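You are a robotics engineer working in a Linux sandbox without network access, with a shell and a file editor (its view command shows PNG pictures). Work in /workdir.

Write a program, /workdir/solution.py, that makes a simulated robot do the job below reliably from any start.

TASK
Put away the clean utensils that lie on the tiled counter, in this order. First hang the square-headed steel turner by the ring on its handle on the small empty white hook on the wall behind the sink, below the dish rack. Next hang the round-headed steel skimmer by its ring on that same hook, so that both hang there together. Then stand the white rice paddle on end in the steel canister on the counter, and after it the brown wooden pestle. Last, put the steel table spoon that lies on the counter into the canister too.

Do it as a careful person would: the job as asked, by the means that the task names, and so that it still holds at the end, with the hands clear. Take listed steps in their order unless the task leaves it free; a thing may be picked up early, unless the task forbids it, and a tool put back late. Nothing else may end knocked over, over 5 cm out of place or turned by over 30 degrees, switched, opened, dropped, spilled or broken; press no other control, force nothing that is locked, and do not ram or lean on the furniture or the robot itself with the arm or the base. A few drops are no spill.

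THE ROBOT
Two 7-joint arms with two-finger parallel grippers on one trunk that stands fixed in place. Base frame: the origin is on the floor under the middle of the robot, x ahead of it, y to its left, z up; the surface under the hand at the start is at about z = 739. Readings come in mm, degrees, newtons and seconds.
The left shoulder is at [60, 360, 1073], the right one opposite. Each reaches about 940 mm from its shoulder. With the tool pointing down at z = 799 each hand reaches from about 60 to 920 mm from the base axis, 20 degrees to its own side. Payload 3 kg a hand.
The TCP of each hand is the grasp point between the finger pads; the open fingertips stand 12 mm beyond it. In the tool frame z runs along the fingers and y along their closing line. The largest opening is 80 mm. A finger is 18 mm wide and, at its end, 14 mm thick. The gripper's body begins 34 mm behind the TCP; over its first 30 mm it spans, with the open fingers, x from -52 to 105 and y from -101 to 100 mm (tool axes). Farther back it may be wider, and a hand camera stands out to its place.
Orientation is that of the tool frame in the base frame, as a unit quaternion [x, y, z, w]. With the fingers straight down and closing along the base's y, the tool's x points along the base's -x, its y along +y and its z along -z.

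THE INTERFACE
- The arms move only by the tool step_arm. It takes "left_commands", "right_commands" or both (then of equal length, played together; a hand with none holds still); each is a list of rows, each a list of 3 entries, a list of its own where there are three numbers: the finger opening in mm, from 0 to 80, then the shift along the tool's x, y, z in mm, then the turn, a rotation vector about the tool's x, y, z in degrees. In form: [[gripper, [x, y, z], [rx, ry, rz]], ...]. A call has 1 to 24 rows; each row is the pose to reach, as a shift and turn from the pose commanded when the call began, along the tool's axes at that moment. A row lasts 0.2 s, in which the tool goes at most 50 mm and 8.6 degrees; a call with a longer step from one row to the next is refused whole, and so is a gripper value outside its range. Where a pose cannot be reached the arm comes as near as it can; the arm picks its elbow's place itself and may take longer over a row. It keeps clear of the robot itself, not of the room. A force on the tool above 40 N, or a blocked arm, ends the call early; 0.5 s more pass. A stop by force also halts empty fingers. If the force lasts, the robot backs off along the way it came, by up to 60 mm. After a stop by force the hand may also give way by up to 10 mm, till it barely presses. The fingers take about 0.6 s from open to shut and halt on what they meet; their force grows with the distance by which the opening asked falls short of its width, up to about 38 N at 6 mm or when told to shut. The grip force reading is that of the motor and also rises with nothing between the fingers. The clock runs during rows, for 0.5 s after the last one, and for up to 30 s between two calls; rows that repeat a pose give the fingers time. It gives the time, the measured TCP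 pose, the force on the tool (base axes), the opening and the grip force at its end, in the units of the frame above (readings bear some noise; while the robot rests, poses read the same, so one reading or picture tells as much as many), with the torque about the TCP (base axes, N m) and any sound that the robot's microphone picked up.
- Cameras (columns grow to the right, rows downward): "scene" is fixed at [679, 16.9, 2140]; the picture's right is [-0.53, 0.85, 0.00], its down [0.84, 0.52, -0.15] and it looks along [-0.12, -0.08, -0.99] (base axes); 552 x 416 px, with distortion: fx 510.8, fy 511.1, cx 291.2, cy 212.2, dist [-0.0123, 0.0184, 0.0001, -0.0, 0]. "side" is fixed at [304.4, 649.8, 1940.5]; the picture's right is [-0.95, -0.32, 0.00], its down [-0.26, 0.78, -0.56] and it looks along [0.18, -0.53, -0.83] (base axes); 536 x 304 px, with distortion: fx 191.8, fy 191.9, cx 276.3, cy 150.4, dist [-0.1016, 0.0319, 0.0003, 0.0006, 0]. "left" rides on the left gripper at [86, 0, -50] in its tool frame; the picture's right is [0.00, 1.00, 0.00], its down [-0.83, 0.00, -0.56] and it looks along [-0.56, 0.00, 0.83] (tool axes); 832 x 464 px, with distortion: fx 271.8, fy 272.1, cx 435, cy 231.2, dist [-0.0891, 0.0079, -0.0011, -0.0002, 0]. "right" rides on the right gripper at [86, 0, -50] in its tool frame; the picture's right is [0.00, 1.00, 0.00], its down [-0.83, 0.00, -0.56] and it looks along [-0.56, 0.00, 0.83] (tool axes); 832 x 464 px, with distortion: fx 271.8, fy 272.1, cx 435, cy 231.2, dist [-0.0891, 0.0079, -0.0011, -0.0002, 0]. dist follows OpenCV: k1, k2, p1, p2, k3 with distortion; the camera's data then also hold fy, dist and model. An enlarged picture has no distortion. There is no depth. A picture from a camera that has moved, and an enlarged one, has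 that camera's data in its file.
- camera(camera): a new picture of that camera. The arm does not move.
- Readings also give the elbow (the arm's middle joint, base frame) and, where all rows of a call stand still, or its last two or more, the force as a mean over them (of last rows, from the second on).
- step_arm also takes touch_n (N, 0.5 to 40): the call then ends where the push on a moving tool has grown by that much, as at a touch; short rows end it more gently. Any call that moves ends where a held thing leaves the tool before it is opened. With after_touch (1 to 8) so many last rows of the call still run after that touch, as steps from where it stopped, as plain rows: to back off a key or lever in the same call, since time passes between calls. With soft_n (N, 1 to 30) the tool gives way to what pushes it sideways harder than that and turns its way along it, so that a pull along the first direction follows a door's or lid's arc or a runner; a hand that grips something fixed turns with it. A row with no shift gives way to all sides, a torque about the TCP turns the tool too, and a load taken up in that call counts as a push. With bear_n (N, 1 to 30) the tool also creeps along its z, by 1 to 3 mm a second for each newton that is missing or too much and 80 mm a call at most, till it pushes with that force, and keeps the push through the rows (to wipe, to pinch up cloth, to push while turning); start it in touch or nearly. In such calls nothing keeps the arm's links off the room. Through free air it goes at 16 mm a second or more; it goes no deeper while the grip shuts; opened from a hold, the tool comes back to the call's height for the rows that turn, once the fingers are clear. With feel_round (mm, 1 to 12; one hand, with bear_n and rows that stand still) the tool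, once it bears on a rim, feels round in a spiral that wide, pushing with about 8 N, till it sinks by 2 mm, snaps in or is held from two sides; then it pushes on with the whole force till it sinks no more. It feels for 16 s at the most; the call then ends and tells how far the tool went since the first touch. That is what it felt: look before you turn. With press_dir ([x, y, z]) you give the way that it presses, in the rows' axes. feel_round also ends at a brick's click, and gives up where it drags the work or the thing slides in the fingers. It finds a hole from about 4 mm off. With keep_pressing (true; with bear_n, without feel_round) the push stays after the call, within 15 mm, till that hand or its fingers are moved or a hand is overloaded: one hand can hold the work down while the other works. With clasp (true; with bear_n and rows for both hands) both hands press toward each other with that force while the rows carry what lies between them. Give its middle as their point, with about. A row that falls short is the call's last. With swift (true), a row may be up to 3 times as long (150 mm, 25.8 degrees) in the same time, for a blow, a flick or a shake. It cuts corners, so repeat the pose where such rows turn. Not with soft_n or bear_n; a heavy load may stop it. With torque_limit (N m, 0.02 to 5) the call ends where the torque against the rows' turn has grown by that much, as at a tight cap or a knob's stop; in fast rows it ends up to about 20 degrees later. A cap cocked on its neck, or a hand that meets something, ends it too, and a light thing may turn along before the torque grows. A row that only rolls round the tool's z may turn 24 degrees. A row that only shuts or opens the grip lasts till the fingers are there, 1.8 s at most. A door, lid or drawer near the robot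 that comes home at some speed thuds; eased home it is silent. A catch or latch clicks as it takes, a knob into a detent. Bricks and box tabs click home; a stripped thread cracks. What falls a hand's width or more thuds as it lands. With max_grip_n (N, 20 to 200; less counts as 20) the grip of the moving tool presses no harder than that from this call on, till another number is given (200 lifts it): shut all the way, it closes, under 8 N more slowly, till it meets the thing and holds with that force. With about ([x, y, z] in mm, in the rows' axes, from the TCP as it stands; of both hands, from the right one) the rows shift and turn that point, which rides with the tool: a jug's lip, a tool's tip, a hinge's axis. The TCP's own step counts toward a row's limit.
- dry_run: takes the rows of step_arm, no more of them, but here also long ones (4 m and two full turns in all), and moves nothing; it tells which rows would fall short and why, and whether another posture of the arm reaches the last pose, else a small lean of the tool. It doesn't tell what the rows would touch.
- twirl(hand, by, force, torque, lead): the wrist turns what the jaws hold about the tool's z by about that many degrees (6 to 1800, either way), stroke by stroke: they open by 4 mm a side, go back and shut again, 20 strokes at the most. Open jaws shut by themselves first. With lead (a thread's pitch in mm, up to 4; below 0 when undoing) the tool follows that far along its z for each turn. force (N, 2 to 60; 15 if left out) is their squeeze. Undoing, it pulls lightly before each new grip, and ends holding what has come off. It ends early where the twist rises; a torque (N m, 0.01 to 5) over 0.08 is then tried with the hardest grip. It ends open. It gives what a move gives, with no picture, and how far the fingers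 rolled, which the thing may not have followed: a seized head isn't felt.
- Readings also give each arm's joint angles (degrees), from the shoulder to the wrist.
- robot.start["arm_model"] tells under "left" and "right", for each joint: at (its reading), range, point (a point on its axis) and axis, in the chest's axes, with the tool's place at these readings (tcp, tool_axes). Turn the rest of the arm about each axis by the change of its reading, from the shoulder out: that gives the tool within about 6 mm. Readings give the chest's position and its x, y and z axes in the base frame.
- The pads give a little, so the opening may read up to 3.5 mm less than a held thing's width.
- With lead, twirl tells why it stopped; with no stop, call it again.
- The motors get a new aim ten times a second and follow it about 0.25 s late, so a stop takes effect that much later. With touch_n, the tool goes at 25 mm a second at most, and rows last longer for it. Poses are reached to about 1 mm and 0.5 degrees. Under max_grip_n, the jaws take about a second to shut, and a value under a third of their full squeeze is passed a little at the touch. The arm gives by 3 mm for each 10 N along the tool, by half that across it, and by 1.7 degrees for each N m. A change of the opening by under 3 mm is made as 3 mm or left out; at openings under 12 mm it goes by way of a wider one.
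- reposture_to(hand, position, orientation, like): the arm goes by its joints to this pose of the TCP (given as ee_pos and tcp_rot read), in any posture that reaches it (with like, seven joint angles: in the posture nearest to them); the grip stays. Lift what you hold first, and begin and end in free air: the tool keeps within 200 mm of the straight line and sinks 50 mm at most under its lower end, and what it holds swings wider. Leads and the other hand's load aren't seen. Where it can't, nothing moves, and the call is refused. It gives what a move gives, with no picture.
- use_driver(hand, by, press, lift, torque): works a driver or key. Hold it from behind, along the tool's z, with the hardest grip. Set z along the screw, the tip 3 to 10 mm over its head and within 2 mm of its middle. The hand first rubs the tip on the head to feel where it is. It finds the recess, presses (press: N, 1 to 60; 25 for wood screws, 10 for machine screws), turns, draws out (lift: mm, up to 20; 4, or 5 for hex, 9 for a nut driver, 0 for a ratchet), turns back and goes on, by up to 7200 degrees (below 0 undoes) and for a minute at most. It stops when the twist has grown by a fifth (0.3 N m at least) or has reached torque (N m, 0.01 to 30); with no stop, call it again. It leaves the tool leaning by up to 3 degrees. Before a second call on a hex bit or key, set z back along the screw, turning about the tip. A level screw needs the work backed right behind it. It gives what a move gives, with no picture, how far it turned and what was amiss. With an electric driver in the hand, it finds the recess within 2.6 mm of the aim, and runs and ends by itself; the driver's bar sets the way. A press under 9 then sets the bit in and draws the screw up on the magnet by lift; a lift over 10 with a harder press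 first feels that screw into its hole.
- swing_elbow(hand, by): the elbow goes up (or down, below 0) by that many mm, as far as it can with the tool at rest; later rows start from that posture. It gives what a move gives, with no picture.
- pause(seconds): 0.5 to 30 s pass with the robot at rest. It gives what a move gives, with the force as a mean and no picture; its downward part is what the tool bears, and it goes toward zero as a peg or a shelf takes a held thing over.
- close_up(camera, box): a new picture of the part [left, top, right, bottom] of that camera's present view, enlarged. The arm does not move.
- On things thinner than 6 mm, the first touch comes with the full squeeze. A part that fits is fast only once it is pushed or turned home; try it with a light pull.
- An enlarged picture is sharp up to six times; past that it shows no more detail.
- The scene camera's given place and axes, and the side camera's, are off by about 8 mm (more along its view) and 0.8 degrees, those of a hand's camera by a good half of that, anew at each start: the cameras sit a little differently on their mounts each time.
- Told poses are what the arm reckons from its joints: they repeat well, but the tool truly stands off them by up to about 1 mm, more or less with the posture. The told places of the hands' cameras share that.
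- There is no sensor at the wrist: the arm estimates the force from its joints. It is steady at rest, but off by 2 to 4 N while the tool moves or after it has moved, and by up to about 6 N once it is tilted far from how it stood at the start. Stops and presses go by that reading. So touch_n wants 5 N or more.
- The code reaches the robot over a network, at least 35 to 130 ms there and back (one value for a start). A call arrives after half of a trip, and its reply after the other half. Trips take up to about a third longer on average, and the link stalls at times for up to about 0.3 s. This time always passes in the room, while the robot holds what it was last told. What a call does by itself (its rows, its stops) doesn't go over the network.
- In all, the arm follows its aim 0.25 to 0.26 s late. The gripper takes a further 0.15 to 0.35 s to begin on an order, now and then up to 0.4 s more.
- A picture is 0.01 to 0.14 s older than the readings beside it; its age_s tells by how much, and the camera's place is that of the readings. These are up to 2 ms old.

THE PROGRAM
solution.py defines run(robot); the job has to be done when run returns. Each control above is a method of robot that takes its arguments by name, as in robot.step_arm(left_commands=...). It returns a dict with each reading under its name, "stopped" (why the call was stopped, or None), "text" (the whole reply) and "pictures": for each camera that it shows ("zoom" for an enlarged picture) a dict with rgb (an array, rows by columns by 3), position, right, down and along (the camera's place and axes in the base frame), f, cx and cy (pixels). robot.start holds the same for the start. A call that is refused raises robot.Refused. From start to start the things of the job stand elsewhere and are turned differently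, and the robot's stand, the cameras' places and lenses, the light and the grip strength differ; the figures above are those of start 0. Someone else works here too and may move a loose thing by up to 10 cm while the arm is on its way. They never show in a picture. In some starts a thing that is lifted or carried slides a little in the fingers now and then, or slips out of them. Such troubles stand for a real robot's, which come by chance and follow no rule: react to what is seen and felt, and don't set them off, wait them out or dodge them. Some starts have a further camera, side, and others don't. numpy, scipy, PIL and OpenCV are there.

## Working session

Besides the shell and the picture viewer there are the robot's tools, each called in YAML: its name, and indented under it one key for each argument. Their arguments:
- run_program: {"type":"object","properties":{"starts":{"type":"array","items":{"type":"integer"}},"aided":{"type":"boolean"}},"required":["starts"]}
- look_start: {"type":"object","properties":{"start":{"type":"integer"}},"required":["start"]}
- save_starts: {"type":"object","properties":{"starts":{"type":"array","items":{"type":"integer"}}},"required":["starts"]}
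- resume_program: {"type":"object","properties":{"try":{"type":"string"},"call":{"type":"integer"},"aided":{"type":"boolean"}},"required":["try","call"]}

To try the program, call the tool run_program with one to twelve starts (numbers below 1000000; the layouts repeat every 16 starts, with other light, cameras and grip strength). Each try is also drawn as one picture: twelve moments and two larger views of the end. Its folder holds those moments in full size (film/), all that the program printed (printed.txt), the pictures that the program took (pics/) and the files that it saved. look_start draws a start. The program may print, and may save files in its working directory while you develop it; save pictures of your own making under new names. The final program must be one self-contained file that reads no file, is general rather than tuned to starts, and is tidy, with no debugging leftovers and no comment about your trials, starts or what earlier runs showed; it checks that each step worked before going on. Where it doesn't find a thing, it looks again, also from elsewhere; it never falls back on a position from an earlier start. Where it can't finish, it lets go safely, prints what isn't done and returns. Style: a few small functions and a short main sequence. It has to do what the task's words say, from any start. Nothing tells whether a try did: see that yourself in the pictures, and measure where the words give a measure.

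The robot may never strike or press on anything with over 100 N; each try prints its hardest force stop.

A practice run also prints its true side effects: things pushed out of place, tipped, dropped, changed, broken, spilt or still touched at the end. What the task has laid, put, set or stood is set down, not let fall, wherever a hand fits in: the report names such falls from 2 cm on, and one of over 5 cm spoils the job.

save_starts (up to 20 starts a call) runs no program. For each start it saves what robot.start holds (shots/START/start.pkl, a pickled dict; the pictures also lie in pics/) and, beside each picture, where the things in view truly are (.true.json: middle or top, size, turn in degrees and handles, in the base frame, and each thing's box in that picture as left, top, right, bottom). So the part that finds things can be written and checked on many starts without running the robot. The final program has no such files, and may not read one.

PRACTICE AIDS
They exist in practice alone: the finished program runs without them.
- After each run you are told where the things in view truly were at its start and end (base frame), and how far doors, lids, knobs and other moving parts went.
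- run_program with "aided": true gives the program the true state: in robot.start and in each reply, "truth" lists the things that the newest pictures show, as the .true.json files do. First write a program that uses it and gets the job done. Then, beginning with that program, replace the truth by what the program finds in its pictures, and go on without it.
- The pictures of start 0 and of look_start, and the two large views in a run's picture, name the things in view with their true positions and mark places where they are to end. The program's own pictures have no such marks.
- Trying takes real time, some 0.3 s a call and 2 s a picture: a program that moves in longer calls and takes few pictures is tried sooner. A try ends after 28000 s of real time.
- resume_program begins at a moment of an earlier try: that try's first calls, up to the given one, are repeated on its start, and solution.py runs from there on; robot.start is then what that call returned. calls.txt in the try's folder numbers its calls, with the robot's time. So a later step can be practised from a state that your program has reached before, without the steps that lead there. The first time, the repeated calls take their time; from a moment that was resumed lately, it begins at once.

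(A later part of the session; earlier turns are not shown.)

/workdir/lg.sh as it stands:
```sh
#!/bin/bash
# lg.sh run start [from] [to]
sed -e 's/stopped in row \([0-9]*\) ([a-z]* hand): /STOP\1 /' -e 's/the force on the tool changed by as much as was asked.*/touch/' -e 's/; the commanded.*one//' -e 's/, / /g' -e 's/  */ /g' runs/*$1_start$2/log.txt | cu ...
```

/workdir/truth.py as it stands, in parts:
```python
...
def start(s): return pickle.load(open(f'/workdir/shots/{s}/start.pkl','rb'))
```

run_program:
  starts: [118,124]
  aided: true

```text
start 118: the program ran to its end; ended at 589 s after 330 calls; force stops 0; side effects: none; picture: runs/033_start118/film.png
truly, at the start (base frame, mm): steel turner middle [511.0, -80.0, 741.0], turned -90.0 degrees; white hook top [821.0, -504.0, 1175.0], turned -90.0 degrees; steel skimmer middle [513.0, 50.0, 741.0], turned -90.0 degrees; rice paddle middle [416.0, 219.0, 744.0], turned -76.0 degrees; rack pot top [638.0, 213.0, 743.0], turned 140.0 degrees; pestle middle [593.0, 363.0, 759.0], turned -90.0 degrees; table spoon middle [490.0, 483.0, 741.0], turned -31.0 degrees; steel canister middle [638.0, 213.0, 802.0], turned 140.0 degrees; rice bowl middle [710.0, -235.0, 1379.0], turned -90.0 degrees; rice bowl middle [710.0, -299.0, 1379.0], turned -90.0 degrees; rice bowl middle [710.0, -363.0, 1379.0], turned -90.0 degrees; steel dipper middle [802.0, 162.0, 1262.0], turned 0.0 degrees; towel loop middle [816.0, 435.0, 1375.0], turned -90.0 degrees; hand towel middle [816.0, 435.0, 1158.0], its own corners [[801.0, 500.0, 1059.0], [814.0, 368.0, 1107.0], [825.0, 378.0, 1069.0], [835.0, 496.0, 1107.0]], 17% lying open; rice bowl middle [710.0, -427.0, 1379.0], turned -90.0 degrees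; towel loop middle [816.0, 72.0, 1381.0], turned -90.0 degrees
truly, at the end (base frame, mm): steel turner middle [826.0, -504.0, 1056.0], turned 100.0 degrees; steel skimmer middle [820.0, -504.0, 1054.0], turned 108.0 degrees; rice paddle middle [668.0, 176.0, 834.0], turned 131.0 degrees; rack pot top [638.0, 213.0, 743.0], turned 140.0 degrees; pestle middle [659.0, 212.0, 829.0], turned -32.0 degrees; table spoon middle [630.0, 192.0, 805.0], turned 136.0 degrees; steel canister middle [638.0, 213.0, 802.0], turned 140.0 degrees; bag of garlic middle [739.0, 622.0, 1160.0], turned -90.0 degrees; hand towel middle [816.0, 435.0, 1158.0], its own corners [[801.0, 500.0, 1059.0], [814.0, 368.0, 1107.0], [825.0, 378.0, 1069.0], [835.0, 496.0, 1107.0]], 17% lying open; kitchen tap spout middle [736.0, -310.0, 976.0], turned to 0.0 degrees (shut -45.0, open 25.0); plastic colander middle [716.0, 520.0, 774.0], turned -90.0 degrees; steel dipper middle [802.0, 162.0, 1262.0], turned 0.0 degrees; rice bowl middle [710.0, -299.0, 1379.0], turned -90.0 degrees; rice bowl middle [710.0, -235.0, 1379.0], turned -90.0 degrees; small cup middle [670.0, -492.0, 1353.0], turned 110.0 degrees; rice bowl middle [710.0, -363.0, 1379.0], turned -90.0 degrees
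truly, parts that move: kitchen tap spout turns from -45 (shut) to 25 (open) degrees: 0 at the start, 0 to 0 on the way, 0 at the end; kitchen tap lever turns from 0 (shut) to 50 (open) degrees: 0 at the start, 0 to 0 on the way, 0 at the end
Trying again: the skimmer is not in the hand
All five utensils are put away.

start 124: the program ran to its end; ended at 701 s after 389 calls; force stops 0; side effects: none; picture: runs/033_start124/film.png
truly, at the start (base frame, mm): steel turner middle [511.0, -30.0, 741.0], turned -90.0 degrees; white hook top [821.0, -454.0, 1175.0], turned -90.0 degrees; steel skimmer middle [513.0, 100.0, 741.0], turned -90.0 degrees; rice paddle middle [460.0, 260.0, 744.0], turned -90.0 degrees; rack pot top [630.0, 215.0, 743.0], turned 67.0 degrees; pestle middle [593.0, 413.0, 759.0], turned -90.0 degrees; table spoon middle [403.0, 497.0, 741.0], turned 41.0 degrees; steel canister middle [630.0, 215.0, 802.0], turned 67.0 degrees; rice bowl middle [710.0, -185.0, 1379.0], turned -90.0 degrees; rice bowl middle [710.0, -249.0, 1379.0], turned -90.0 degrees; rice bowl middle [710.0, -313.0, 1379.0], turned -90.0 degrees; rice bowl middle [710.0, -377.0, 1379.0], turned -90.0 degrees; small cup middle [670.0, -442.0, 1353.0], turned 110.0 degrees; rice bowl middle [715.0, -265.0, 1606.0], turned -90.0 degrees; steel dipper middle [802.0, 212.0, 1262.0], turned 0.0 degrees; ribbed bowl middle [730.0, -405.0, 1610.0], turned -90.0 degrees
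truly, at the end (base frame, mm): steel turner middle [832.0, -454.0, 1057.0], turned 99.0 degrees; white hook top [821.0, -454.0, 1175.0], turned -90.0 degrees; steel skimmer middle [817.0, -454.0, 1054.0], turned 100.0 degrees; rice paddle middle [658.0, 177.0, 834.0], turned 129.0 degrees; rack pot top [630.0, 215.0, 743.0], turned 67.0 degrees; pestle middle [651.0, 213.0, 829.0], turned -37.0 degrees; table spoon middle [622.0, 192.0, 806.0], turned 136.0 degrees; steel canister middle [630.0, 215.0, 802.0], turned 67.0 degrees; bag of garlic middle [739.0, 672.0, 1160.0], turned -90.0 degrees; hand towel middle [816.0, 485.0, 1158.0], its own corners [[801.0, 550.0, 1059.0], [814.0, 418.0, 1107.0], [825.0, 428.0, 1069.0], [835.0, 546.0, 1107.0]], 17% lying open; kitchen tap spout middle [736.0, -260.0, 976.0], turned to 0.0 degrees (shut -45.0, open 25.0); plastic colander middle [716.0, 570.0, 774.0], turned -90.0 degrees; steel dipper middle [802.0, 212.0, 1262.0], turned 0.0 degrees; small cup middle [670.0, -442.0, 1353.0], turned 110.0 degrees; rice bowl middle [710.0, -313.0, 1379.0], turned -90.0 degrees; rice bowl middle [710.0, -249.0, 1379.0], turned -90.0 degrees
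truly, parts that move: kitchen tap spout turns from -45 (shut) to 25 (open) degrees: 0 at the start, 0 to 0 on the way, 0 at the end; kitchen tap lever turns from 0 (shut) to 50 (open) degrees: 0 at the start, 0 to 0 on the way, 0 at the end
All five utensils are put away.
```

```bash
cd /workdir; python3 - <<'E'
import re
for s in (118,124):
    L=[l.split() for l in open(f'runs/032_start{s}/calls.txt')]
    t=0;o=[]
    for n,tt,_,k,*r in L:
        tt=float(tt)
        if k in('step_arm','reposture_to'): o.append(f"{n}:{tt-t:.1f}"+('R' if k[0]=='r' else ''))
        elif k=='camera': o.append('c')
        t=tt
    print(s,' '.join(o)); print()
E
./lg.sh 033 118 | grep -E "^ *[0-9.]+ #" | awk '{printf "%s:%s ", $2, $4; }' | sed -e 's/[a-z_]*>\([a-z_]*>[a-z_]*\)/\1/g' | cut -c1-5000
```

```text
118 1:2.4 2:1.2R c 4:3.1 5:4.2R c 7:6.2 8:5.0 9:0.7 c 12:1.9 c 15:1.7 c 18:1.4 c 21:6.6 22:5.4 23:1.7 24:1.2 25:1.1R 26:1.3 27:1.9R 28:0.8 c c 36:1.1 c 39:1.1 41:2.2 c 43:1.6 44:3.2 45:3.1 46:2.1 47:0.7 48:1.2 49:1.2 50:1.3 51:1.3 52:1.2 53:1.5 54:0.9 c 57:5.8 58:3.8 59:5.4 60:4.7 61:2.5 c 64:2.1 65:6.1 66:5.4 67:2.8 68:2.8 69:0.8 70:0.9 71:5.4 72:5.3 73:2.4 74:2.7 75:5.4 76:4.1 77:1.3 78:2.0R 79:5.3 80:4.7 81:1.4 c 84:5.6 85:5.2 86:0.7 87:2.0R c c 94:1.0 c 97:1.1 99:2.5 c 101:1.6 102:3.3 103:3.0 104:1.9 105:0.7 106:1.0 107:1.2 108:1.3 109:1.3 110:1.2 111:1.2 112:1.1 c 115:5.8 116:3.7 117:5.4 118:4.9 119:2.0 c 122:1.9 123:5.4 124:5.3 125:3.7 126:2.7 127:0.8 128:1.6 129:5.3 130:5.4 131:3.1 132:2.8 133:5.3 134:4.0 135:1.2 136:2.0R 137:5.5 138:4.8 139:1.3 c 142:6.0 143:4.9 144:2.2 145:1.4R 146:0.7 c 151:1.0 c 154:1.0 156:5.1 c 158:1.4 159:3.4 160:2.7 161:2.1 162:0.8 163:0.9 164:1.3 165:1.3 166:1.2 167:1.3 168:1.1 169:0.8 c 172:5.6 173:5.4 174:2.3 175:0.8 c 177:0.9 c c 181:3.7 182:1.6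 183:5.3 184:2.4 185:5.3 186:1.6 187:2.5 188:0.8 189:0.9 190:5.4 191:5.3 192:5.4 193:1.7 194:1.3 195:0.7 c 197:0.9 c 199:0.7 c 203:1.1 c 206:0.9 208:5.4 209:2.2 c 211:0.9 212:3.4 213:2.5 214:0.8 215:1.1 216:1.3 217:1.3 218:1.2 219:1.3 220:1.1 221:1.0 c 224:5.8 225:5.3 226:4.0 227:0.7 c 229:0.9 c c 233:3.9 234:1.6 235:5.3 236:2.4 237:3.5 238:2.3 239:0.7 240:1.2 241:5.3 242:5.4 243:4.9 244:1.3 245:0.7 c 247:1.0 c 249:0.8 c 252:1.1 c 255:0.9 257:5.4 258:1.5 c 260:1.4 261:3.1 262:2.6 263:2.1 264:0.8 265:1.0 266:0.9 267:1.1 268:1.0 269:5.5 270:1.0 271:1.2 c 274:5.8 275:5.3 276:3.4 277:0.7 c 279:0.9 c c 283:4.2 284:1.6 285:5.3 286:2.4 287:5.2 288:2.1 289:0.7 290:1.0 291:5.3 292:5.4 293:5.3 294:2.0 295:1.2 296:0.8 c 298:1.0 c

124 1:2.4 2:1.2R c 4:3.3 5:4.2R c 7:6.2 8:4.9 9:0.8 c 12:1.7 c 15:1.7 c 18:1.3 c 21:6.5 22:5.4 23:1.6 24:1.3 25:1.3R 26:1.4 27:2.5R 28:0.7 c 35:1.5 c 38:1.3 c 42:1.0 c 45:1.0 47:2.2 c 49:1.8 50:3.4 51:3.2 52:1.9 53:0.8 54:1.2 55:1.1 56:1.0 57:1.2 58:0.9 59:1.2 60:0.8 c 63:5.8 64:3.9 65:5.4 66:4.9 67:2.0 c 70:2.1 71:5.4 72:5.4 73:3.3 74:2.7 75:0.7 76:1.2 77:5.4 78:5.3 79:2.8 80:2.8 81:5.4 82:4.1 83:1.3 84:2.5R 85:5.4 86:4.9 87:1.3 c 90:5.7 91:4.8 92:0.8 93:2.3R c c 102:1.1 c 105:1.0 107:2.4 c 109:1.6 110:3.4 111:3.4 112:2.3 113:0.7 114:1.2 115:1.0 116:1.0 117:0.9 118:1.0 119:1.7 120:0.7 c 123:5.8 124:4.5 125:5.4 126:4.9 127:1.7 c 130:2.2 131:5.3 132:5.4 133:3.5 134:3.5 135:3.3 136:0.8 137:1.2 138:5.4 139:5.3 140:4.6 141:3.0 142:5.4 143:4.0 144:1.3 145:2.6R 146:5.4 147:4.9 148:1.4 c 151:6.0 152:4.8 153:2.6 154:1.4R 155:0.8 c 163:1.7 c 166:1.4 167:0.7 c 170:0.9 172:3.6 c 174:1.5 175:3.2 176:2.5 177:0.8 178:1.2 179:1.3 180:1.2 181:1.3 182:1.3 183:1.0 184:0.7 185:5.4 186:5.2 189:3.6 190:4.5 191:2.5 192:0.8 193:1.1 194:5.4 195:5.0 196:1.3 c 201:1.2 c 204:0.9 206:4.7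 c 208:1.7 209:3.2 210:1.2 211:2.1 212:0.7 213:5.4 214:3.0 215:1.2 c 221:1.1 c 224:1.0 226:4.8 c 228:1.7 229:3.2 230:3.1 231:2.0 232:0.7 233:1.2 234:1.2 235:1.2 236:1.2 237:1.1 238:1.0 239:1.2 c 242:5.7 243:5.3 244:1.6 245:0.8 c 247:1.0 c c 251:3.7 252:1.6 253:5.4 254:2.3 255:5.8 256:2.6 257:0.8 258:1.2 259:5.3 260:5.4 261:5.5 262:1.4 263:1.4 264:0.8 c 266:0.9 c 268:0.8 c 274:1.2 c 277:1.0 279:5.4 280:2.5 c 282:1.0 283:3.4 284:2.5 285:0.8 286:1.2 287:0.9 288:1.2 289:1.0 290:1.4 291:1.1 292:0.8 c 295:5.8 296:5.5 297:4.4 298:0.7 c 300:1.0 c c 304:4.1 305:1.6 306:5.4 307:2.4 308:4.2 309:2.3 310:0.8 311:1.1 312:5.4 313:5.4 314:5.1 315:1.3 316:0.8 c 318:1.0 c 320:0.8 c 323:1.2 c 326:1.0 328:2.4 c 330:1.4 331:3.2 332:2.6 333:0.8 334:1.1 335:1.2 336:1.0 337:1.1 338:1.4 339:0.7 340:0.8 341:5.4 342:3.8 345:2.4 346:4.5 347:2.4 348:0.8 349:1.3 350:5.4 351:3.8 352:1.3 c 355:1.2 c 358:0.9 360:5.6 361:1.4 c 363:1.5 364:3.3 365:2.7 366:2.4 367:0.8 368:1.1 369:1.3 370:1.3 371:1.3 372:1.3 373:1.4 374:0.8 c 377:5.7 378:5.4 379:2.9 380:0.8 c 382:0.9 c c 386:4.1 387:1.6 388:5.3 389:2.4 390:5.1 391:2.3 392:0.8 393:1.1 394:5.4 395:5.4 396:5.3 397:2.4 398:1.3 399:0.8 c 401:1.0 c

#1:get_ready>go_home #2:get_ready>go_home #4:get_ready>go_home #5:get_ready>go_home #7:turn_to_wall>move #8:turn_to_wall>move #9:find_hook>move #12:measure_hook>move #15:measure_hook>move #18:measure_hook>move #21:find_hook>trip #22:find_hook>trip #23:find_hook>trip #24:get_ready>go_home #25:get_ready>go_home #26:get_ready>go_home #27:get_ready>go_home #28:fetch>go_home #36:look_for>move #39:look_for>trip #41:take>move #43:grasp>move #44:grasp>feel #45:bear>feel #46:bear>feel #47:bear>move #48:close_on>grip #49:close_on>grip #50:close_on>grip #51:close_on>grip #52:close_on>grip #53:close_on>grip #54:close_on>grip #57:take>trip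 #58:take>trip #59:turn_to_wall>move #60:turn_to_wall>move #61:thread>move #64:thread>move #65:thread>feel #66:thread>feel #67:bear>feel #68:bear>feel #69:bear>feel #70:bear>move #71:let_go>grip #72:thread>trip #73:thread>trip #74:thread>trip #75:hang>trip #76:hang>trip #77:hang>trip #78:hangs>go_home #79:hangs>go_home #80:turn_to_wall>move #81:turn_to_wall>move #82:hangs>move #85:hangs>trip #86:hangs>trip #87:fetch>go_home #88:fetch>go_home #95:look_for>move #98:look_for>trip #100:take>move #102:grasp>move #103:grasp>feel #104:bear>feel #105:bear>feel #106:bear>move #107:close_on>grip #108:close_on>grip #109:close_on>grip #110:close_on>grip #111:close_on>grip #112:close_on>grip #113:close_on>grip #116:take>trip #117:take>trip #118:take>trip #119:let_go>grip #120:fetch>go_home #127:look_for>move #130:look_for>trip #132:take>move #134:grasp>move #135:grasp>feel #136:bear>feel #137:bear>feel #138:bear>move #139:close_on>grip #140:close_on>grip #141:close_on>grip #142:close_on>grip #143:close_on>grip #144:close_on>grip #145:close_on>grip #148:take>trip #149:take>trip #150:turn_to_wall>move #151:turn_to_wall>move #152:thread>move #155:thread>move #156:thread>feel #157:thread>feel #158:bear>feel #159:bear>feel #160:bear>move #161:let_go>grip #162:thread>trip #163:thread>trip #164:thread>trip #165:hang>trip #166:hang>trip #167:hang>trip #168:hangs>go_home #169:hangs>go_home #170:turn_to_wall>move #171:turn_to_wall>move #172:hangs>move #175:hangs>trip #176:hangs>trip #177:go_home #178:go_home #179:fetch>go_home #184:look_for>move #187:look_for>trip #189:take>move #191:grasp>move #192:grasp>feel #193:bear>feel #194:bear>feel #195:bear>move #196:close_on>grip #197:close_on>grip #198:close_on>grip #199:close_on>grip #200:close_on>grip #201:close_on>grip #202:close_on>grip #205:take>trip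 #206:take>trip #207:take>trip #208:look_for>move #210:look_for>trip #214:lower>move #215:lower>move #216:lower>feel #217:lower>feel #218:bear>feel #219:bear>feel #220:bear>move #221:let_go>grip #222:stand>trip #223:stand>trip #224:stand>trip #225:stands>go_home #226:look_for>move #228:look_for>trip #230:fetch>go_home #234:look_for>move #237:look_for>trip #239:take>move #240:take>move #242:grasp>move #243:grasp>feel #244:bear>feel #245:bear>move #246:close_on>grip #247:close_on>grip #248:close_on>grip #249:close_on>grip #250:close_on>grip #251:close_on>grip #252:close_on>grip #255:take>trip #256:take>trip #257:take>trip #258:look_for>move #260:look_for>trip #264:lower>move #265:lower>move #266:lower>feel #267:lower>feel #268:bear>feel #269:bear>feel #270:bear>move #271:let_go>grip #272:stand>trip #273:stand>trip #274:stand>trip #275:stands>go_home #276:look_for>move #278:look_for>trip #280:fetch>go_home #283:look_for>move #286:look_for>trip #288:take>move #289:take>move #291:grasp>move #292:grasp>feel #293:bear>feel #294:bear>feel #295:bear>move #296:close_on>grip #297:close_on>grip #298:close_on>grip #299:close_on>grip #300:close_on>grip #301:close_on>grip #302:close_on>grip #305:take>trip #306:take>trip #307:take>trip #308:look_for>move #310:look_for>trip #314:lower>move #315:lower>move #316:lower>feel #317:lower>feel #318:bear>feel #319:bear>feel #320:bear>move #321:let_go>grip #322:stand>trip #323:stand>trip #324:stand>trip #325:stand>trip #326:stands>go_home #327:look_for>move #329:look_for>trip 
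```

```bash
cd /workdir; cat > solution.py <<'E'
def run(robot):
    print("\n".join(l for l in robot.start["text"].split("\n") if not l.startswith(("right", "chest", "truth")))[:1500])
    r = robot.camera(camera="left")
    print([(t["name"], t["centre"], t["yaw"], t["tilt"]) for t in r["truth"] if t["name"] in ("rice paddle", "table spoon")])
E
```

```text
(no output)
```

resume_program:
  try: "032_start118"
  call: 269
  aided: true

```text
start 118: the program ran to its end; ended at 495 s after 1 calls; force stops 1, the hardest at 40 N; side effects: table spoon is still touched; picture: runs/034_start118/film.png
truly, at the start (base frame, mm): steel turner middle [511.0, -80.0, 741.0], turned -90.0 degrees; white hook top [821.0, -504.0, 1175.0], turned -90.0 degrees; steel skimmer middle [513.0, 50.0, 741.0], turned -90.0 degrees; rice paddle middle [416.0, 219.0, 744.0], turned -76.0 degrees; rack pot top [638.0, 213.0, 743.0], turned 140.0 degrees; pestle middle [593.0, 363.0, 759.0], turned -90.0 degrees; table spoon middle [490.0, 483.0, 741.0], turned -31.0 degrees; steel canister middle [638.0, 213.0, 802.0], turned 140.0 degrees; rice bowl middle [710.0, -235.0, 1379.0], turned -90.0 degrees; rice bowl middle [710.0, -299.0, 1379.0], turned -90.0 degrees; rice bowl middle [710.0, -363.0, 1379.0], turned -90.0 degrees; steel dipper middle [802.0, 162.0, 1262.0], turned 0.0 degrees; towel loop middle [816.0, 435.0, 1375.0], turned -90.0 degrees; hand towel middle [816.0, 435.0, 1158.0], its own corners [[801.0, 500.0, 1059.0], [814.0, 368.0, 1107.0], [825.0, 378.0, 1069.0], [835.0, 496.0, 1107.0]], 17% lying open; rice bowl middle [710.0, -427.0, 1379.0], turned -90.0 degrees; towel loop middle [816.0, 72.0, 1381.0], turned -90.0 degrees
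truly, at the end (base frame, mm): steel turner middle [829.0, -504.0, 1057.0], turned 86.0 degrees; steel skimmer middle [816.0, -504.0, 1054.0], turned 103.0 degrees; rice paddle middle [666.0, 176.0, 833.0], turned 130.0 degrees; rack pot top [638.0, 213.0, 743.0], turned 141.0 degrees; pestle middle [660.0, 211.0, 829.0], turned -36.0 degrees; table spoon middle [490.0, 483.0, 741.0], turned -31.0 degrees; steel canister middle [638.0, 213.0, 802.0], turned 141.0 degrees; plastic colander middle [716.0, 520.0, 774.0], turned -90.0 degrees; rice bowl middle [612.0, 775.0, 765.0], turned -60.0 degrees; kitchen tap spout middle [736.0, -310.0, 976.0], turned to 0.0 degrees (shut -45.0, open 25.0); rice bowl middle [710.0, -299.0, 1379.0], turned -90.0 degrees; rice bowl middle [710.0, -235.0, 1379.0], turned -90.0 degrees; small cup middle [670.0, -492.0, 1353.0], turned 110.0 degrees; rice bowl middle [710.0, -363.0, 1379.0], turned -90.0 degrees; rice bowl middle [710.0, -427.0, 1379.0], turned -90.0 degrees; small steel pot middle [745.0, 828.0, 780.0], turned -55.0 degrees
truly, parts that move: kitchen tap spout turns from -45 (shut) to 25 (open) degrees: 0 at the start, 0 to 0 on the way, 0 at the end; kitchen tap lever turns from 0 (shut) to 50 (open) degrees: 0 at the start, 0 to 0 on the way, 0 at the end
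t: 494.9
left_ee_pos: [432.6, 517.3, 754.2]
left_tcp_rot: [0.906, -0.251, 0.33, 0.091]
left_wrist_force: [-1.7, 2.9, 0.1]
left_mean force: [-1.68, 2.88, 0.1]
left_torque: [-0.38, -0.31, -0.21]
left_finger_gap: 12.0
left_finger_force: 0.2
left_joint angles: [-18.6, 23.5, -10.5, 147.2, 108.4, 39.8, 16.4]
left_elbow: [245.1, 437.9, 1330.1]
left joints allow a turn about the tool's z of: [230.0, -100.0]
stops so far: 1, the hardest at 40 N
[('rice paddle', [666.0, 176.0, 833.0], 130.0, 74), ('table spoon', [490.0, 483.0, 741.0], -31.0, 3)]
```

resume_program:
  try: "032_start124"
  call: 210
  aided: true

```text
start 124: the program ran to its end; ended at 384 s after 1 calls; force stops 0; side effects: rice paddle is still touched; picture: runs/035_start124/film.png
truly, at the start (base frame, mm): steel turner middle [511.0, -30.0, 741.0], turned -90.0 degrees; white hook top [821.0, -454.0, 1175.0], turned -90.0 degrees; steel skimmer middle [513.0, 100.0, 741.0], turned -90.0 degrees; rice paddle middle [460.0, 260.0, 744.0], turned -90.0 degrees; rack pot top [630.0, 215.0, 743.0], turned 67.0 degrees; pestle middle [593.0, 413.0, 759.0], turned -90.0 degrees; table spoon middle [403.0, 497.0, 741.0], turned 41.0 degrees; steel canister middle [630.0, 215.0, 802.0], turned 67.0 degrees; rice bowl middle [710.0, -185.0, 1379.0], turned -90.0 degrees; rice bowl middle [710.0, -249.0, 1379.0], turned -90.0 degrees; rice bowl middle [710.0, -313.0, 1379.0], turned -90.0 degrees; rice bowl middle [710.0, -377.0, 1379.0], turned -90.0 degrees; small cup middle [670.0, -442.0, 1353.0], turned 110.0 degrees; rice bowl middle [715.0, -265.0, 1606.0], turned -90.0 degrees; steel dipper middle [802.0, 212.0, 1262.0], turned 0.0 degrees; ribbed bowl middle [730.0, -405.0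, 1610.0], turned -90.0 degrees
truly, at the end (base frame, mm): steel turner middle [830.0, -454.0, 1057.0], turned 100.0 degrees; white hook top [821.0, -454.0, 1175.0], turned -90.0 degrees; steel skimmer middle [815.0, -453.0, 1054.0], turned 100.0 degrees; rice paddle middle [439.0, 258.0, 742.0], turned 92.0 degrees; rack pot top [630.0, 215.0, 743.0], turned 67.0 degrees; pestle middle [593.0, 413.0, 759.0], turned -90.0 degrees; table spoon middle [403.0, 497.0, 741.0], turned 41.0 degrees; steel canister middle [630.0, 215.0, 802.0], turned 67.0 degrees; kitchen tap spout middle [736.0, -260.0, 976.0], turned to 0.0 degrees (shut -45.0, open 25.0); dish rag middle [742.0, 29.0, 762.0], its own corners [[767.0, 117.0, 742.0], [761.0, -19.0, 742.0], [781.0, -32.0, 843.0], [631.0, 100.0, 743.0]], 43% lying open; small cup middle [670.0, -442.0, 1353.0], turned 110.0 degrees; rice bowl middle [710.0, -313.0, 1379.0], turned -90.0 degrees; rice bowl middle [710.0, -249.0, 1379.0], turned -90.0 degrees; rice bowl middle [710.0, -377.0, 1379.0], turned -90.0 degrees; rice bowl middle [710.0, -185.0, 1379.0], turned -90.0 degrees; plastic colander middle [716.0, 570.0, 774.0], turned -90.0 degrees
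truly, parts that move: kitchen tap spout turns from -45 (shut) to 25 (open) degrees: 0 at the start, 0 to 0 on the way, 0 at the end; kitchen tap lever turns from 0 (shut) to 50 (open) degrees: 0 at the start, 0 to 0 on the way, 0 at the end
t: 383.7
left_ee_pos: [412.3, 242.4, 760.8]
left_tcp_rot: [0.662, 0.666, 0.242, -0.242]
left_wrist_force: [0.3, 1.8, -1.1]
left_torque: [0.15, -0.05, 0.04]
left_finger_gap: 38.2
left_finger_force: 0.0
left_joint angles: [30.1, 24.4, -0.5, 141.9, -48.3, 48.0, -16.2]
left_elbow: [238.0, 258.0, 1327.0]
left joints allow a turn about the tool's z of: [200.0, -210.0]
stopped in row 3 (left hand): the force on the tool changed by as much as was asked; the commanded pose now lies on the row's line, as far along as the tool got
[('rice paddle', [439.0, 258.0, 742.0], 92.0, 3), ('table spoon', [403.0, 497.0, 741.0], 41.0, 4)]
```

```bash
cd /workdir; cat > solution.py <<'E'
def run(robot):
    print("\n".join(l for l in robot.start["text"].split("\n") if not l.startswith(("chest", "truth")) and "elbow" not in l and "torque" not in l)[:1800])
E
```

```text
(no output)
```

resume_program:
  try: "032_start118"
  call: 76

```text
start 118: the program ran to its end; ended at 143 s after 0 calls; force stops 0; side effects: none; picture: runs/036_start118/film.png
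truly, at the start (base frame, mm): steel turner middle [511.0, -80.0, 741.0], turned -90.0 degrees; white hook top [821.0, -504.0, 1175.0], turned -90.0 degrees; steel skimmer middle [513.0, 50.0, 741.0], turned -90.0 degrees; rice paddle middle [416.0, 219.0, 744.0], turned -76.0 degrees; rack pot top [638.0, 213.0, 743.0], turned 140.0 degrees; pestle middle [593.0, 363.0, 759.0], turned -90.0 degrees; table spoon middle [490.0, 483.0, 741.0], turned -31.0 degrees; steel canister middle [638.0, 213.0, 802.0], turned 140.0 degrees; rice bowl middle [710.0, -235.0, 1379.0], turned -90.0 degrees; rice bowl middle [710.0, -299.0, 1379.0], turned -90.0 degrees; rice bowl middle [710.0, -363.0, 1379.0], turned -90.0 degrees; steel dipper middle [802.0, 162.0, 1262.0], turned 0.0 degrees; towel loop middle [816.0, 435.0, 1375.0], turned -90.0 degrees; hand towel middle [816.0, 435.0, 1158.0], its own corners [[801.0, 500.0, 1059.0], [814.0, 368.0, 1107.0], [825.0, 378.0, 1069.0], [835.0, 496.0, 1107.0]], 17% lying open; rice bowl middle [710.0, -427.0, 1379.0], turned -90.0 degrees; towel loop middle [816.0, 72.0, 1381.0], turned -90.0 degrees
truly, at the end (base frame, mm): steel turner middle [829.0, -504.0, 1057.0], turned 86.0 degrees; white hook top [821.0, -504.0, 1175.0], turned -90.0 degrees; steel skimmer middle [513.0, 50.0, 741.0], turned -90.0 degrees; rice paddle middle [416.0, 219.0, 744.0], turned -76.0 degrees; rack pot top [638.0, 213.0, 743.0], turned 140.0 degrees; pestle middle [593.0, 363.0, 759.0], turned -90.0 degrees; table spoon middle [490.0, 483.0, 741.0], turned -31.0 degrees; steel canister middle [638.0, 213.0, 802.0], turned 140.0 degrees; bag of garlic middle [739.0, 622.0, 1160.0], turned -90.0 degrees; hand towel middle [816.0, 435.0,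 1158.0], its own corners [[801.0, 500.0, 1059.0], [814.0, 368.0, 1107.0], [825.0, 378.0, 1069.0], [835.0, 496.0, 1107.0]], 17% lying open; kitchen tap spout middle [736.0, -310.0, 976.0], turned to 0.0 degrees (shut -45.0, open 25.0); hand towel middle [812.0, 69.0, 1187.0], its own corners [[789.0, 115.0, 1139.0], [806.0, 4.0, 1051.0], [816.0, 72.0, 1367.0], [832.0, 114.0, 1130.0]], 19% lying open; plastic colander middle [716.0, 520.0, 774.0], turned -90.0 degrees; round serving tray middle [820.0, -227.0, 990.0], turned -90.0 degrees; steel dipper middle [802.0, 162.0, 1262.0], turned 0.0 degrees; dish rag middle [742.0, -21.0, 763.0], its own corners [[767.0, 67.0, 742.0], [761.0, -69.0, 742.0], [782.0, -81.0, 844.0], [632.0, 51.0, 746.0]], 43% lying open
truly, parts that move: kitchen tap spout turns from -45 (shut) to 25 (open) degrees: 0 at the start, 0 to 0 on the way, 0 at the end; kitchen tap lever turns from 0 (shut) to 50 (open) degrees: 0 at the start, 0 to 0 on the way, 0 at the end
t: 142.9
left_ee_pos: [501.1, 395.0, 1060.4]
left_tcp_rot: [0.0, 1.0, 0.0, 0.0]
left_wrist_force: [0.8, 2.2, 0.3]
left_finger_gap: 80.0
left_finger_force: 0.1
left_joint angles: [-6.1, -17.3, 1.5, 139.1, 0.5, 58.3, -4.9]
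right_ee_pos: [499.5, -54.7, 1060.3]
right_tcp_rot: [-0.001, 1.0, -0.002, -0.003]
right_wrist_force: [-1.9, -3.5, -1.1]
right_finger_gap: 40.8
right_finger_force: 0.1
right_joint angles: [-90.1, 2.2, 125.3, 121.6, -2.0, 60.1, 36.1]
right joints allow a turn about the tool's z of: [80.0, -240.0]
```

resume_program:
  try: "032_start124"
  call: 244

```text
start 124: the program ran to its end; ended at 436 s after 0 calls; force stops 0; side effects: rice paddle is still touched; picture: runs/037_start124/film.png
truly, at the start (base frame, mm): steel turner middle [511.0, -30.0, 741.0], turned -90.0 degrees; white hook top [821.0, -454.0, 1175.0], turned -90.0 degrees; steel skimmer middle [513.0, 100.0, 741.0], turned -90.0 degrees; rice paddle middle [460.0, 260.0, 744.0], turned -90.0 degrees; rack pot top [630.0, 215.0, 743.0], turned 67.0 degrees; pestle middle [593.0, 413.0, 759.0], turned -90.0 degrees; table spoon middle [403.0, 497.0, 741.0], turned 41.0 degrees; steel canister middle [630.0, 215.0, 802.0], turned 67.0 degrees; rice bowl middle [710.0, -185.0, 1379.0], turned -90.0 degrees; rice bowl middle [710.0, -249.0, 1379.0], turned -90.0 degrees; rice bowl middle [710.0, -313.0, 1379.0], turned -90.0 degrees; rice bowl middle [710.0, -377.0, 1379.0], turned -90.0 degrees; small cup middle [670.0, -442.0, 1353.0], turned 110.0 degrees; rice bowl middle [715.0, -265.0, 1606.0], turned -90.0 degrees; steel dipper middle [802.0, 212.0, 1262.0], turned 0.0 degrees; ribbed bowl middle [730.0, -405.0, 1610.0], turned -90.0 degrees
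truly, at the end (base frame, mm): steel turner middle [830.0, -454.0, 1057.0], turned 100.0 degrees; white hook top [821.0, -454.0, 1175.0], turned -90.0 degrees; steel skimmer middle [815.0, -453.0, 1054.0], turned 100.0 degrees; rice paddle middle [444.0, 448.0, 1000.0], turned 179.0 degrees; rack pot top [630.0, 215.0, 743.0], turned 67.0 degrees; pestle middle [593.0, 413.0, 759.0], turned -90.0 degrees; table spoon middle [403.0, 497.0, 741.0], turned 41.0 degrees; steel canister middle [630.0, 215.0, 802.0], turned 67.0 degrees; bag of garlic middle [739.0, 672.0, 1160.0], turned -90.0 degrees; hand towel middle [816.0, 485.0, 1158.0], its own corners [[801.0, 550.0, 1059.0], [814.0, 418.0, 1107.0], [825.0, 428.0, 1069.0], [835.0, 546.0, 1107.0]], 17% lying open; kitchen tap spout middle [736.0, -260.0, 976.0], turned to 0.0 degrees (shut -45.0, open 25.0); plastic colander middle [716.0, 570.0, 774.0], turned -90.0 degrees; steel dipper middle [802.0, 212.0, 1262.0], turned 0.0 degrees; small cup middle [670.0, -442.0, 1353.0], turned 110.0 degrees; rice bowl middle [710.0, -313.0, 1379.0], turned -90.0 degrees; rice bowl middle [710.0, -249.0, 1379.0], turned -90.0 degrees
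truly, parts that move: kitchen tap spout turns from -45 (shut) to 25 (open) degrees: 0 at the start, 0 to 0 on the way, 0 at the end
t: 435.8
left_ee_pos: [502.3, 447.1, 1061.4]
left_tcp_rot: [0.004, 1.0, 0.003, -0.001]
left_wrist_force: [-0.7, -1.3, -2.7]
left_finger_gap: 11.3
left_finger_force: 21.3
left_joint angles: [5.6, -16.6, -15.9, 137.5, -5.6, 58.6, -7.1]
right_ee_pos: [400.3, -300.2, 1099.7]
right_tcp_rot: [0.002, 1.0, 0.003, 0.001]
right_wrist_force: [-0.7, -0.1, -3.3]
right_finger_gap: 80.0
right_finger_force: 0.1
right_joint angles: [-97.8, 71.9, 128.5, 145.2, -48.2, 94.5, 55.7]
left joints allow a turn about the tool's z of: [240.0, -130.0]
```

resume_program:
  try: "032_start118"
  call: 194

```text
start 118: the program ran to its end; ended at 383 s after 0 calls; force stops 0; side effects: none; picture: runs/038_start118/film.png
truly, at the start (base frame, mm): steel turner middle [511.0, -80.0, 741.0], turned -90.0 degrees; white hook top [821.0, -504.0, 1175.0], turned -90.0 degrees; steel skimmer middle [513.0, 50.0, 741.0], turned -90.0 degrees; rice paddle middle [416.0, 219.0, 744.0], turned -76.0 degrees; rack pot top [638.0, 213.0, 743.0], turned 140.0 degrees; pestle middle [593.0, 363.0, 759.0], turned -90.0 degrees; table spoon middle [490.0, 483.0, 741.0], turned -31.0 degrees; steel canister middle [638.0, 213.0, 802.0], turned 140.0 degrees; rice bowl middle [710.0, -235.0, 1379.0], turned -90.0 degrees; rice bowl middle [710.0, -299.0, 1379.0], turned -90.0 degrees; rice bowl middle [710.0, -363.0, 1379.0], turned -90.0 degrees; steel dipper middle [802.0, 162.0, 1262.0], turned 0.0 degrees; towel loop middle [816.0, 435.0, 1375.0], turned -90.0 degrees; hand towel middle [816.0, 435.0, 1158.0], its own corners [[801.0, 500.0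, 1059.0], [814.0, 368.0, 1107.0], [825.0, 378.0, 1069.0], [835.0, 496.0, 1107.0]], 17% lying open; rice bowl middle [710.0, -427.0, 1379.0], turned -90.0 degrees; towel loop middle [816.0, 72.0, 1381.0], turned -90.0 degrees
truly, at the end (base frame, mm): steel turner middle [829.0, -504.0, 1057.0], turned 86.0 degrees; steel skimmer middle [469.0, 47.0, 741.0], turned -91.0 degrees; rice paddle middle [463.0, 175.0, 744.0], turned -73.0 degrees; rack pot top [638.0, 213.0, 743.0], turned 140.0 degrees; pestle middle [593.0, 363.0, 759.0], turned -90.0 degrees; table spoon middle [490.0, 483.0, 741.0], turned -31.0 degrees; steel canister middle [638.0, 213.0, 802.0], turned 140.0 degrees; bag of garlic middle [739.0, 622.0, 1160.0], turned -90.0 degrees; hand towel middle [816.0, 435.0, 1158.0], its own corners [[801.0, 500.0, 1059.0], [814.0, 368.0, 1107.0], [825.0, 378.0, 1069.0], [835.0, 496.0, 1107.0]], 17% lying open; plastic colander middle [716.0, 520.0, 774.0], turned -90.0 degrees; kitchen tap spout middle [736.0, -310.0, 976.0], turned to 0.0 degrees (shut -45.0, open 25.0); steel dipper middle [802.0, 162.0, 1262.0], turned 0.0 degrees; rice bowl middle [710.0, -299.0, 1379.0], turned -90.0 degrees; rice bowl middle [710.0, -235.0, 1379.0], turned -90.0 degrees; small cup middle [670.0, -492.0, 1353.0], turned 110.0 degrees; rice bowl middle [710.0, -363.0, 1379.0], turned -90.0 degrees
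truly, parts that move: kitchen tap spout turns from -45 (shut) to 25 (open) degrees: 0 at the start, 0 to 0 on the way, 0 at the end; kitchen tap lever turns from 0 (shut) to 50 (open) degrees: 0 at the start, 0 to 0 on the way, 0 at the end
t: 383.3
left_ee_pos: [499.9, 396.6, 1024.8]
left_tcp_rot: [0.002, 1.0, 0.002, -0.001]
left_wrist_force: [-0.4, 2.6, -1.1]
left_finger_gap: 79.6
left_finger_force: 0.1
left_joint angles: [-6.2, -14.9, 1.5, 142.3, 0.2, 52.7, -5.1]
right_ee_pos: [400.1, -300.0, 1100.1]
right_tcp_rot: [0.001, 1.0, 0.002, 0.0]
right_wrist_force: [0.3, -3.0, -1.8]
right_finger_gap: 80.0
right_finger_force: 0.1
right_joint angles: [-97.7, 71.8, 128.5, 145.1, -48.1, 94.6, 55.7]
left joints allow a turn about the tool's z of: [210.0, -130.0]
```

resume_program:
  try: "032_start124"
  call: 295

```text
start 124: the program ran to its end; ended at 516 s after 0 calls; force stops 0; side effects: pestle is still touched; picture: runs/039_start124/film.png
truly, at the start (base frame, mm): steel turner middle [511.0, -30.0, 741.0], turned -90.0 degrees; white hook top [821.0, -454.0, 1175.0], turned -90.0 degrees; steel skimmer middle [513.0, 100.0, 741.0], turned -90.0 degrees; rice paddle middle [460.0, 260.0, 744.0], turned -90.0 degrees; rack pot top [630.0, 215.0, 743.0], turned 67.0 degrees; pestle middle [593.0, 413.0, 759.0], turned -90.0 degrees; table spoon middle [403.0, 497.0, 741.0], turned 41.0 degrees; steel canister middle [630.0, 215.0, 802.0], turned 67.0 degrees; rice bowl middle [710.0, -185.0, 1379.0], turned -90.0 degrees; rice bowl middle [710.0, -249.0, 1379.0], turned -90.0 degrees; rice bowl middle [710.0, -313.0, 1379.0], turned -90.0 degrees; rice bowl middle [710.0, -377.0, 1379.0], turned -90.0 degrees; small cup middle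 [670.0, -442.0, 1353.0], turned 110.0 degrees; rice bowl middle [715.0, -265.0, 1606.0], turned -90.0 degrees; steel dipper middle [802.0, 212.0, 1262.0], turned 0.0 degrees; ribbed bowl middle [730.0, -405.0, 1610.0], turned -90.0 degrees
truly, at the end (base frame, mm): steel turner middle [830.0, -454.0, 1057.0], turned 100.0 degrees; white hook top [821.0, -454.0, 1175.0], turned -90.0 degrees; steel skimmer middle [815.0, -453.0, 1054.0], turned 100.0 degrees; rice paddle middle [657.0, 177.0, 833.0], turned 126.0 degrees; rack pot top [630.0, 215.0, 743.0], turned 67.0 degrees; pestle middle [593.0, 413.0, 783.0], turned -89.0 degrees; table spoon middle [403.0, 497.0, 741.0], turned 41.0 degrees; steel canister middle [630.0, 215.0, 802.0], turned 67.0 degrees; plastic colander middle [716.0, 570.0, 774.0], turned -90.0 degrees; kitchen tap spout middle [736.0, -260.0, 976.0], turned to 0.0 degrees (shut -45.0, open 25.0); small cup middle [670.0, -442.0, 1353.0], turned 110.0 degrees; rice bowl middle [710.0, -313.0, 1379.0], turned -90.0 degrees; rice bowl middle [710.0, -249.0, 1379.0], turned -90.0 degrees; rice bowl middle [710.0, -377.0, 1379.0], turned -90.0 degrees; dish rag middle [742.0, 29.0, 762.0], its own corners [[767.0, 117.0, 742.0], [761.0, -19.0, 742.0], [781.0, -32.0, 843.0], [631.0, 100.0, 743.0]], 43% lying open; rice bowl middle [710.0, -185.0, 1379.0], turned -90.0 degrees
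truly, parts that move: kitchen tap spout turns from -45 (shut) to 25 (open) degrees: 0 at the start, 0 to 0 on the way, 0 at the end
t: 515.6
left_ee_pos: [529.5, 395.5, 786.9]
left_tcp_rot: [0.931, 0.126, 0.339, -0.046]
left_wrist_force: [0.1, 3.7, -4.8]
left_finger_gap: 45.2
left_finger_force: 21.7
left_joint angles: [3.1, 22.3, -6.8, 137.8, -162.7, 20.0, -5.2]
right_ee_pos: [400.3, -300.1, 1099.8]
right_tcp_rot: [0.002, 1.0, 0.003, 0.001]
right_wrist_force: [-2.2, 0.3, -2.4]
right_finger_gap: 80.0
right_finger_force: 0.1
right_joint angles: [-97.9, 71.9, 128.5, 145.2, -48.2, 94.4, 55.7]
left joints allow a turn about the tool's z of: [200.0, -220.0]
```

```bash
cd /workdir; grep -h -o "stopped in row [0-9]* ([a-z]* hand): [^;]*" runs/0[123]*/log.txt | sed 's/row [0-9]*//' | cut -c1-90 | sort | uniq -c | sort -rn | head; grep -l "stops so far" runs/0[123]*/log.txt; grep -E "limit|above 40|overload|blocked" runs/0[123]*/log.txt | cut -c1-260 | head -20
```

```text
    549 stopped in  (left hand): the force on the tool changed by as much as was asked
    440 stopped in  (right hand): the force on the tool changed by as much as was asked
     21 stopped in  (right hand): the arm was blocked
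     21 stopped in  (left hand): the held thing left the tool
     11 stopped in  (right hand): the held thing left the tool
      5 stopped in  (left hand): the force on the tool passed its limit at 40 N (the readings are 
      3 stopped in  (right hand): the arm was blocked (hand on something outside)
      2 stopped in  (right hand): the force on the tool passed its limit at 40 N (the readings are
runs/013_start28/log.txt: 733.1 #569 l fetch>take>feel (352.1 453.5 754.1 | y-138.3) p40 [-7, 16, -4, 164, -150, 39, 2] F [-0.3, -1.0, 1.1] gap 38.1 stopped in row 3 (left hand): the force on the tool passed its limit at 40 N (the readings are from after the 
runs/014_start12/log.txt: 337.6 #196 l lay_down>bear>feel (412.1 321.8 751.2 | y90.1) p-0 [5, 20, 0, 160, -7, 0, 101] F [-0.3, 0.5, 0.7] gap 10.8 stopped in row 12 (left hand): the force on the tool passed its limit at 40 N (the readings are from after the TRU
runs/014_start26/log.txt: 178.4 #97 r fetch>take>grip (471.0 99.1 751.2 | y0.7) p-0 [-6, 69, 60, 104, -74, 57, 87] F [0.7, 0.2, -0.4] gap 37.4 stopped in row 1 (right hand): the force on the tool passed its limit at 40 N (the readings are from after the 
runs/014_start26/log.txt: 408.4 #226 l take>bear>feel (454.6 295.6 751.1 | y-68.2) p0 [11, 22, -1, 153, 3, 5, -62] F [-0.2, -0.8, 0.8] gap 38.4 stopped in row 16 (left hand): the force on the tool passed its limit at 40 N (the readings are from after the 
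runs/014_start29/log.txt: 275.8 #151 l fetch>take>grip (505.0 206.1 751.7 | y-26.8) p-0 [16, 28, 2, 140, -3, 12, -5] F [0.3, -0.1, 1.2] gap 23.3 stopped in row 1 (left hand): the force on the tool passed its limit at 40 N (the readings are from after the  
runs/014_start29/log.txt: 345.2 #206 l fetch>take>grip (525.1 200.8 751.4 | y-23.4) p-0 [15, 29, 3, 136, -6, 14, 0] F [-0.1, 3.6, 5.6] gap 16.7 stopped in row 1 (left hand): the force on the tool passed its limit at 40 N (the readings are from after the  
runs/016_start46/log.txt: 107.3 #77 r hang>move (471.0 -89.7 1069.5 | y-32.0) p21 [-81, 9, 111, 122, 10, 72, 58] F [0.6, 0.2, -2.4] gap 13.0 stopped in row 9 (right hand): the arm was blocked; the commanded pose is now the measured one TRUE [-2.1  0.4 -5.9] ti
runs/016_start46/log.txt: 162.2 #113 r hang>move (471.0 -88.0 1069.0 | y-30.8) p21 [-71, 16, 103, 122, 3, 71, 63] F [1.6, 0.3, -2.3] gap 13.0 stopped in row 9 (right hand): the arm was blocked; the commanded pose is now the measured one TRUE [-2.2 -0.5 -3.7] t
runs/016_start46/log.txt: 216.5 #149 r hang>move (476.3 -114.4 1072.6 | y-41.1) p27 [-40, -8, 60, 122, 30, 78, 49] F [-0.2, 0.1, -2.7] gap 13.0 stopped in row 12 (right hand): the arm was blocked; the commanded pose is now the measured one TRUE [-1.2 -1.1 -1.2
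runs/016_start46/log.txt: 351.6 #210 r hangs>trip (479.4 -129.3 1073.8 | y-46.0) p30 [-92, 12, 114, 124, 18, 72, 63] F [1.2, -0.9, -1.7] gap 39.8 stopped in row 12 (right hand): the arm was blocked; the commanded pose is now the measured one 
runs/016_start46/log.txt: 352.4 #211 r hangs>trip (479.9 -128.0 1072.5 | y-45.2) p29 [-91, 12, 114, 124, 17, 72, 62] F [1.0, -0.9, -2.5] gap 39.8 stopped in row 2 (right hand): the arm was blocked; the commanded pose is now the measured one 
runs/016_start46/log.txt: 353.4 #212 r hangs>trip (479.5 -126.5 1072.0 | y-44.4) p29 [-91, 12, 114, 124, 17, 72, 62] F [0.2, -0.7, -0.7] gap 39.8 stopped in row 2 (right hand): the arm was blocked; the commanded pose is now the measured one 
runs/016_start46/log.txt: 354.3 #213 r fetch>go_home (479.4 -125.6 1071.2 | y-43.9) p29 [-91, 11, 114, 124, 17, 72, 61] F [0.1, -1.0, -1.1] gap 79.9 stopped in row 2 (right hand): the arm was blocked; the commanded pose is now the measured one 
runs/016_start46/log.txt: 355.3 #214 r fetch>go_home (477.8 -122.6 1071.2 | y-42.3) p28 [-90, 12, 113, 124, 15, 72, 61] F [1.6, -0.9, -0.6] gap 79.9 stopped (right hand): the arm was blocked; the commanded pose is now the measured one 
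runs/016_start46/log.txt: 400.2 #249 r hang>move (476.7 -116.4 1071.8 | y-42.1) p27 [-48, -10, 66, 122, 33, 80, 47] F [0.2, -0.2, -1.2] gap 13.0 stopped in row 12 (right hand): the arm was blocked; the commanded pose is now the measured one TRUE [-0.1 -0.7 -5.
runs/016_start46/log.txt: 401.1 #250 r hang>trip (475.6 -115.6 1071.5 | y-41.4) p27 [-48, -11, 66, 122, 33, 80, 47] F [1.5, -0.6, -1.3] gap 13.0 stopped in row 2 (right hand): the arm was blocked; the commanded pose is now the measured one TRUE [ 0.4 -0.2 -5.8
runs/016_start46/log.txt: 402.7 #251 r hang>trip (473.0 -94.9 1070.1 | y-33.1) p22 [-47, -9, 70, 121, 27, 77, 45] F [1.8, -1.0, -1.3] gap 13.0 stopped in row 5 (right hand): the arm was blocked; the commanded pose is now the measured one TRUE [-0.2 -0.5 -5.9] 
runs/016_start46/log.txt: 514.8 #304 r hang>trip (477.7 -121.1 1071.8 | y-42.8) p28 [-92, 10, 115, 124, 17, 73, 60] F [0.7, -0.9, -1.0] gap 39.8 stopped in row 9 (right hand): the arm was blocked (hand on something outside); the commanded pose is now the  
runs/016_start46/log.txt: 520.2 #306 r hangs>move (473.2 -93.6 1070.5 | y-33.3) p22 [-89, 8, 117, 122, 13, 72, 57] F [0.9, 1.0, -1.1] gap 39.8 stopped in row 10 (right hand): the arm was blocked; the commanded pose is now the measured one 
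runs/017_start36/log.txt:  80.1 #52 r hang>move (471.2 -89.1 1069.8 | y-32.2) p21 [-64, 32, 100, 122, -12, 72, 77] F [0.2, 1.1, -1.9] gap 12.9 stopped in row 10 (right hand): the arm was blocked; the commanded pose is now the measured one TRUE [-0.1 -1.5 -2.6]
```

resume_program:
  try: "032_start118"
  call: 264

```text
start 118: the program ran to its end; ended at 486 s after 0 calls; force stops 1, the hardest at 40 N; side effects: none; picture: runs/040_start118/film.png
truly, at the start (base frame, mm): steel turner middle [511.0, -80.0, 741.0], turned -90.0 degrees; white hook top [821.0, -504.0, 1175.0], turned -90.0 degrees; steel skimmer middle [513.0, 50.0, 741.0], turned -90.0 degrees; rice paddle middle [416.0, 219.0, 744.0], turned -76.0 degrees; rack pot top [638.0, 213.0, 743.0], turned 140.0 degrees; pestle middle [593.0, 363.0, 759.0], turned -90.0 degrees; table spoon middle [490.0, 483.0, 741.0], turned -31.0 degrees; steel canister middle [638.0, 213.0, 802.0], turned 140.0 degrees; rice bowl middle [710.0, -235.0, 1379.0], turned -90.0 degrees; rice bowl middle [710.0, -299.0, 1379.0], turned -90.0 degrees; rice bowl middle [710.0, -363.0, 1379.0], turned -90.0 degrees; steel dipper middle [802.0, 162.0, 1262.0], turned 0.0 degrees; towel loop middle [816.0, 435.0, 1375.0], turned -90.0 degrees; hand towel middle [816.0, 435.0, 1158.0], its own corners [[801.0, 500.0, 1059.0], [814.0, 368.0, 1107.0], [825.0, 378.0, 1069.0], [835.0, 496.0, 1107.0]], 17% lying open; rice bowl middle [710.0, -427.0, 1379.0], turned -90.0 degrees; towel loop middle [816.0, 72.0, 1381.0], turned -90.0 degrees
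truly, at the end (base frame, mm): steel turner middle [829.0, -504.0, 1057.0], turned 86.0 degrees; steel skimmer middle [469.0, 47.0, 741.0], turned -91.0 degrees; rice paddle middle [463.0, 175.0, 744.0], turned -73.0 degrees; rack pot top [638.0, 213.0, 743.0], turned 140.0 degrees; pestle middle [657.0, 211.0, 828.0], turned -33.0 degrees; table spoon middle [490.0, 483.0, 741.0], turned -31.0 degrees; steel canister middle [638.0, 213.0, 802.0], turned 140.0 degrees; plastic colander middle [716.0, 520.0, 774.0], turned -90.0 degrees; rice bowl middle [612.0, 775.0, 765.0], turned -60.0 degrees; kitchen tap spout middle [736.0, -310.0, 976.0], turned to 0.0 degrees (shut -45.0, open 25.0); rice bowl middle [710.0, -299.0, 1379.0], turned -90.0 degrees; rice bowl middle [710.0, -235.0, 1379.0], turned -90.0 degrees; small cup middle [670.0, -492.0, 1353.0], turned 110.0 degrees; rice bowl middle [710.0, -363.0, 1379.0], turned -90.0 degrees; rice bowl middle [710.0, -427.0, 1379.0], turned -90.0 degrees; small steel pot middle [745.0, 828.0, 780.0], turned -55.0 degrees
truly, parts that move: kitchen tap spout turns from -45 (shut) to 25 (open) degrees: 0 at the start, 0 to 0 on the way, 0 at the end
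t: 485.6
left_ee_pos: [432.0, 518.8, 754.2]
left_tcp_rot: [0.906, -0.251, 0.328, 0.093]
left_wrist_force: [-0.4, 3.3, 0.3]
left_finger_gap: 37.6
left_finger_force: 0.2
left_joint angles: [-17.4, 23.6, -11.9, 147.1, 107.7, 40.3, 17.2]
right_ee_pos: [400.1, -300.0, 1100.1]
right_tcp_rot: [0.002, 1.0, 0.002, 0.0]
right_wrist_force: [-1.1, -3.6, -0.4]
right_finger_gap: 80.0
right_finger_force: 0.1
right_joint angles: [-97.8, 71.8, 128.5, 145.1, -48.1, 94.5, 55.7]
left joints allow a turn about the tool's z of: [230.0, -100.0]
stops so far: 1, the hardest at 40 N
```

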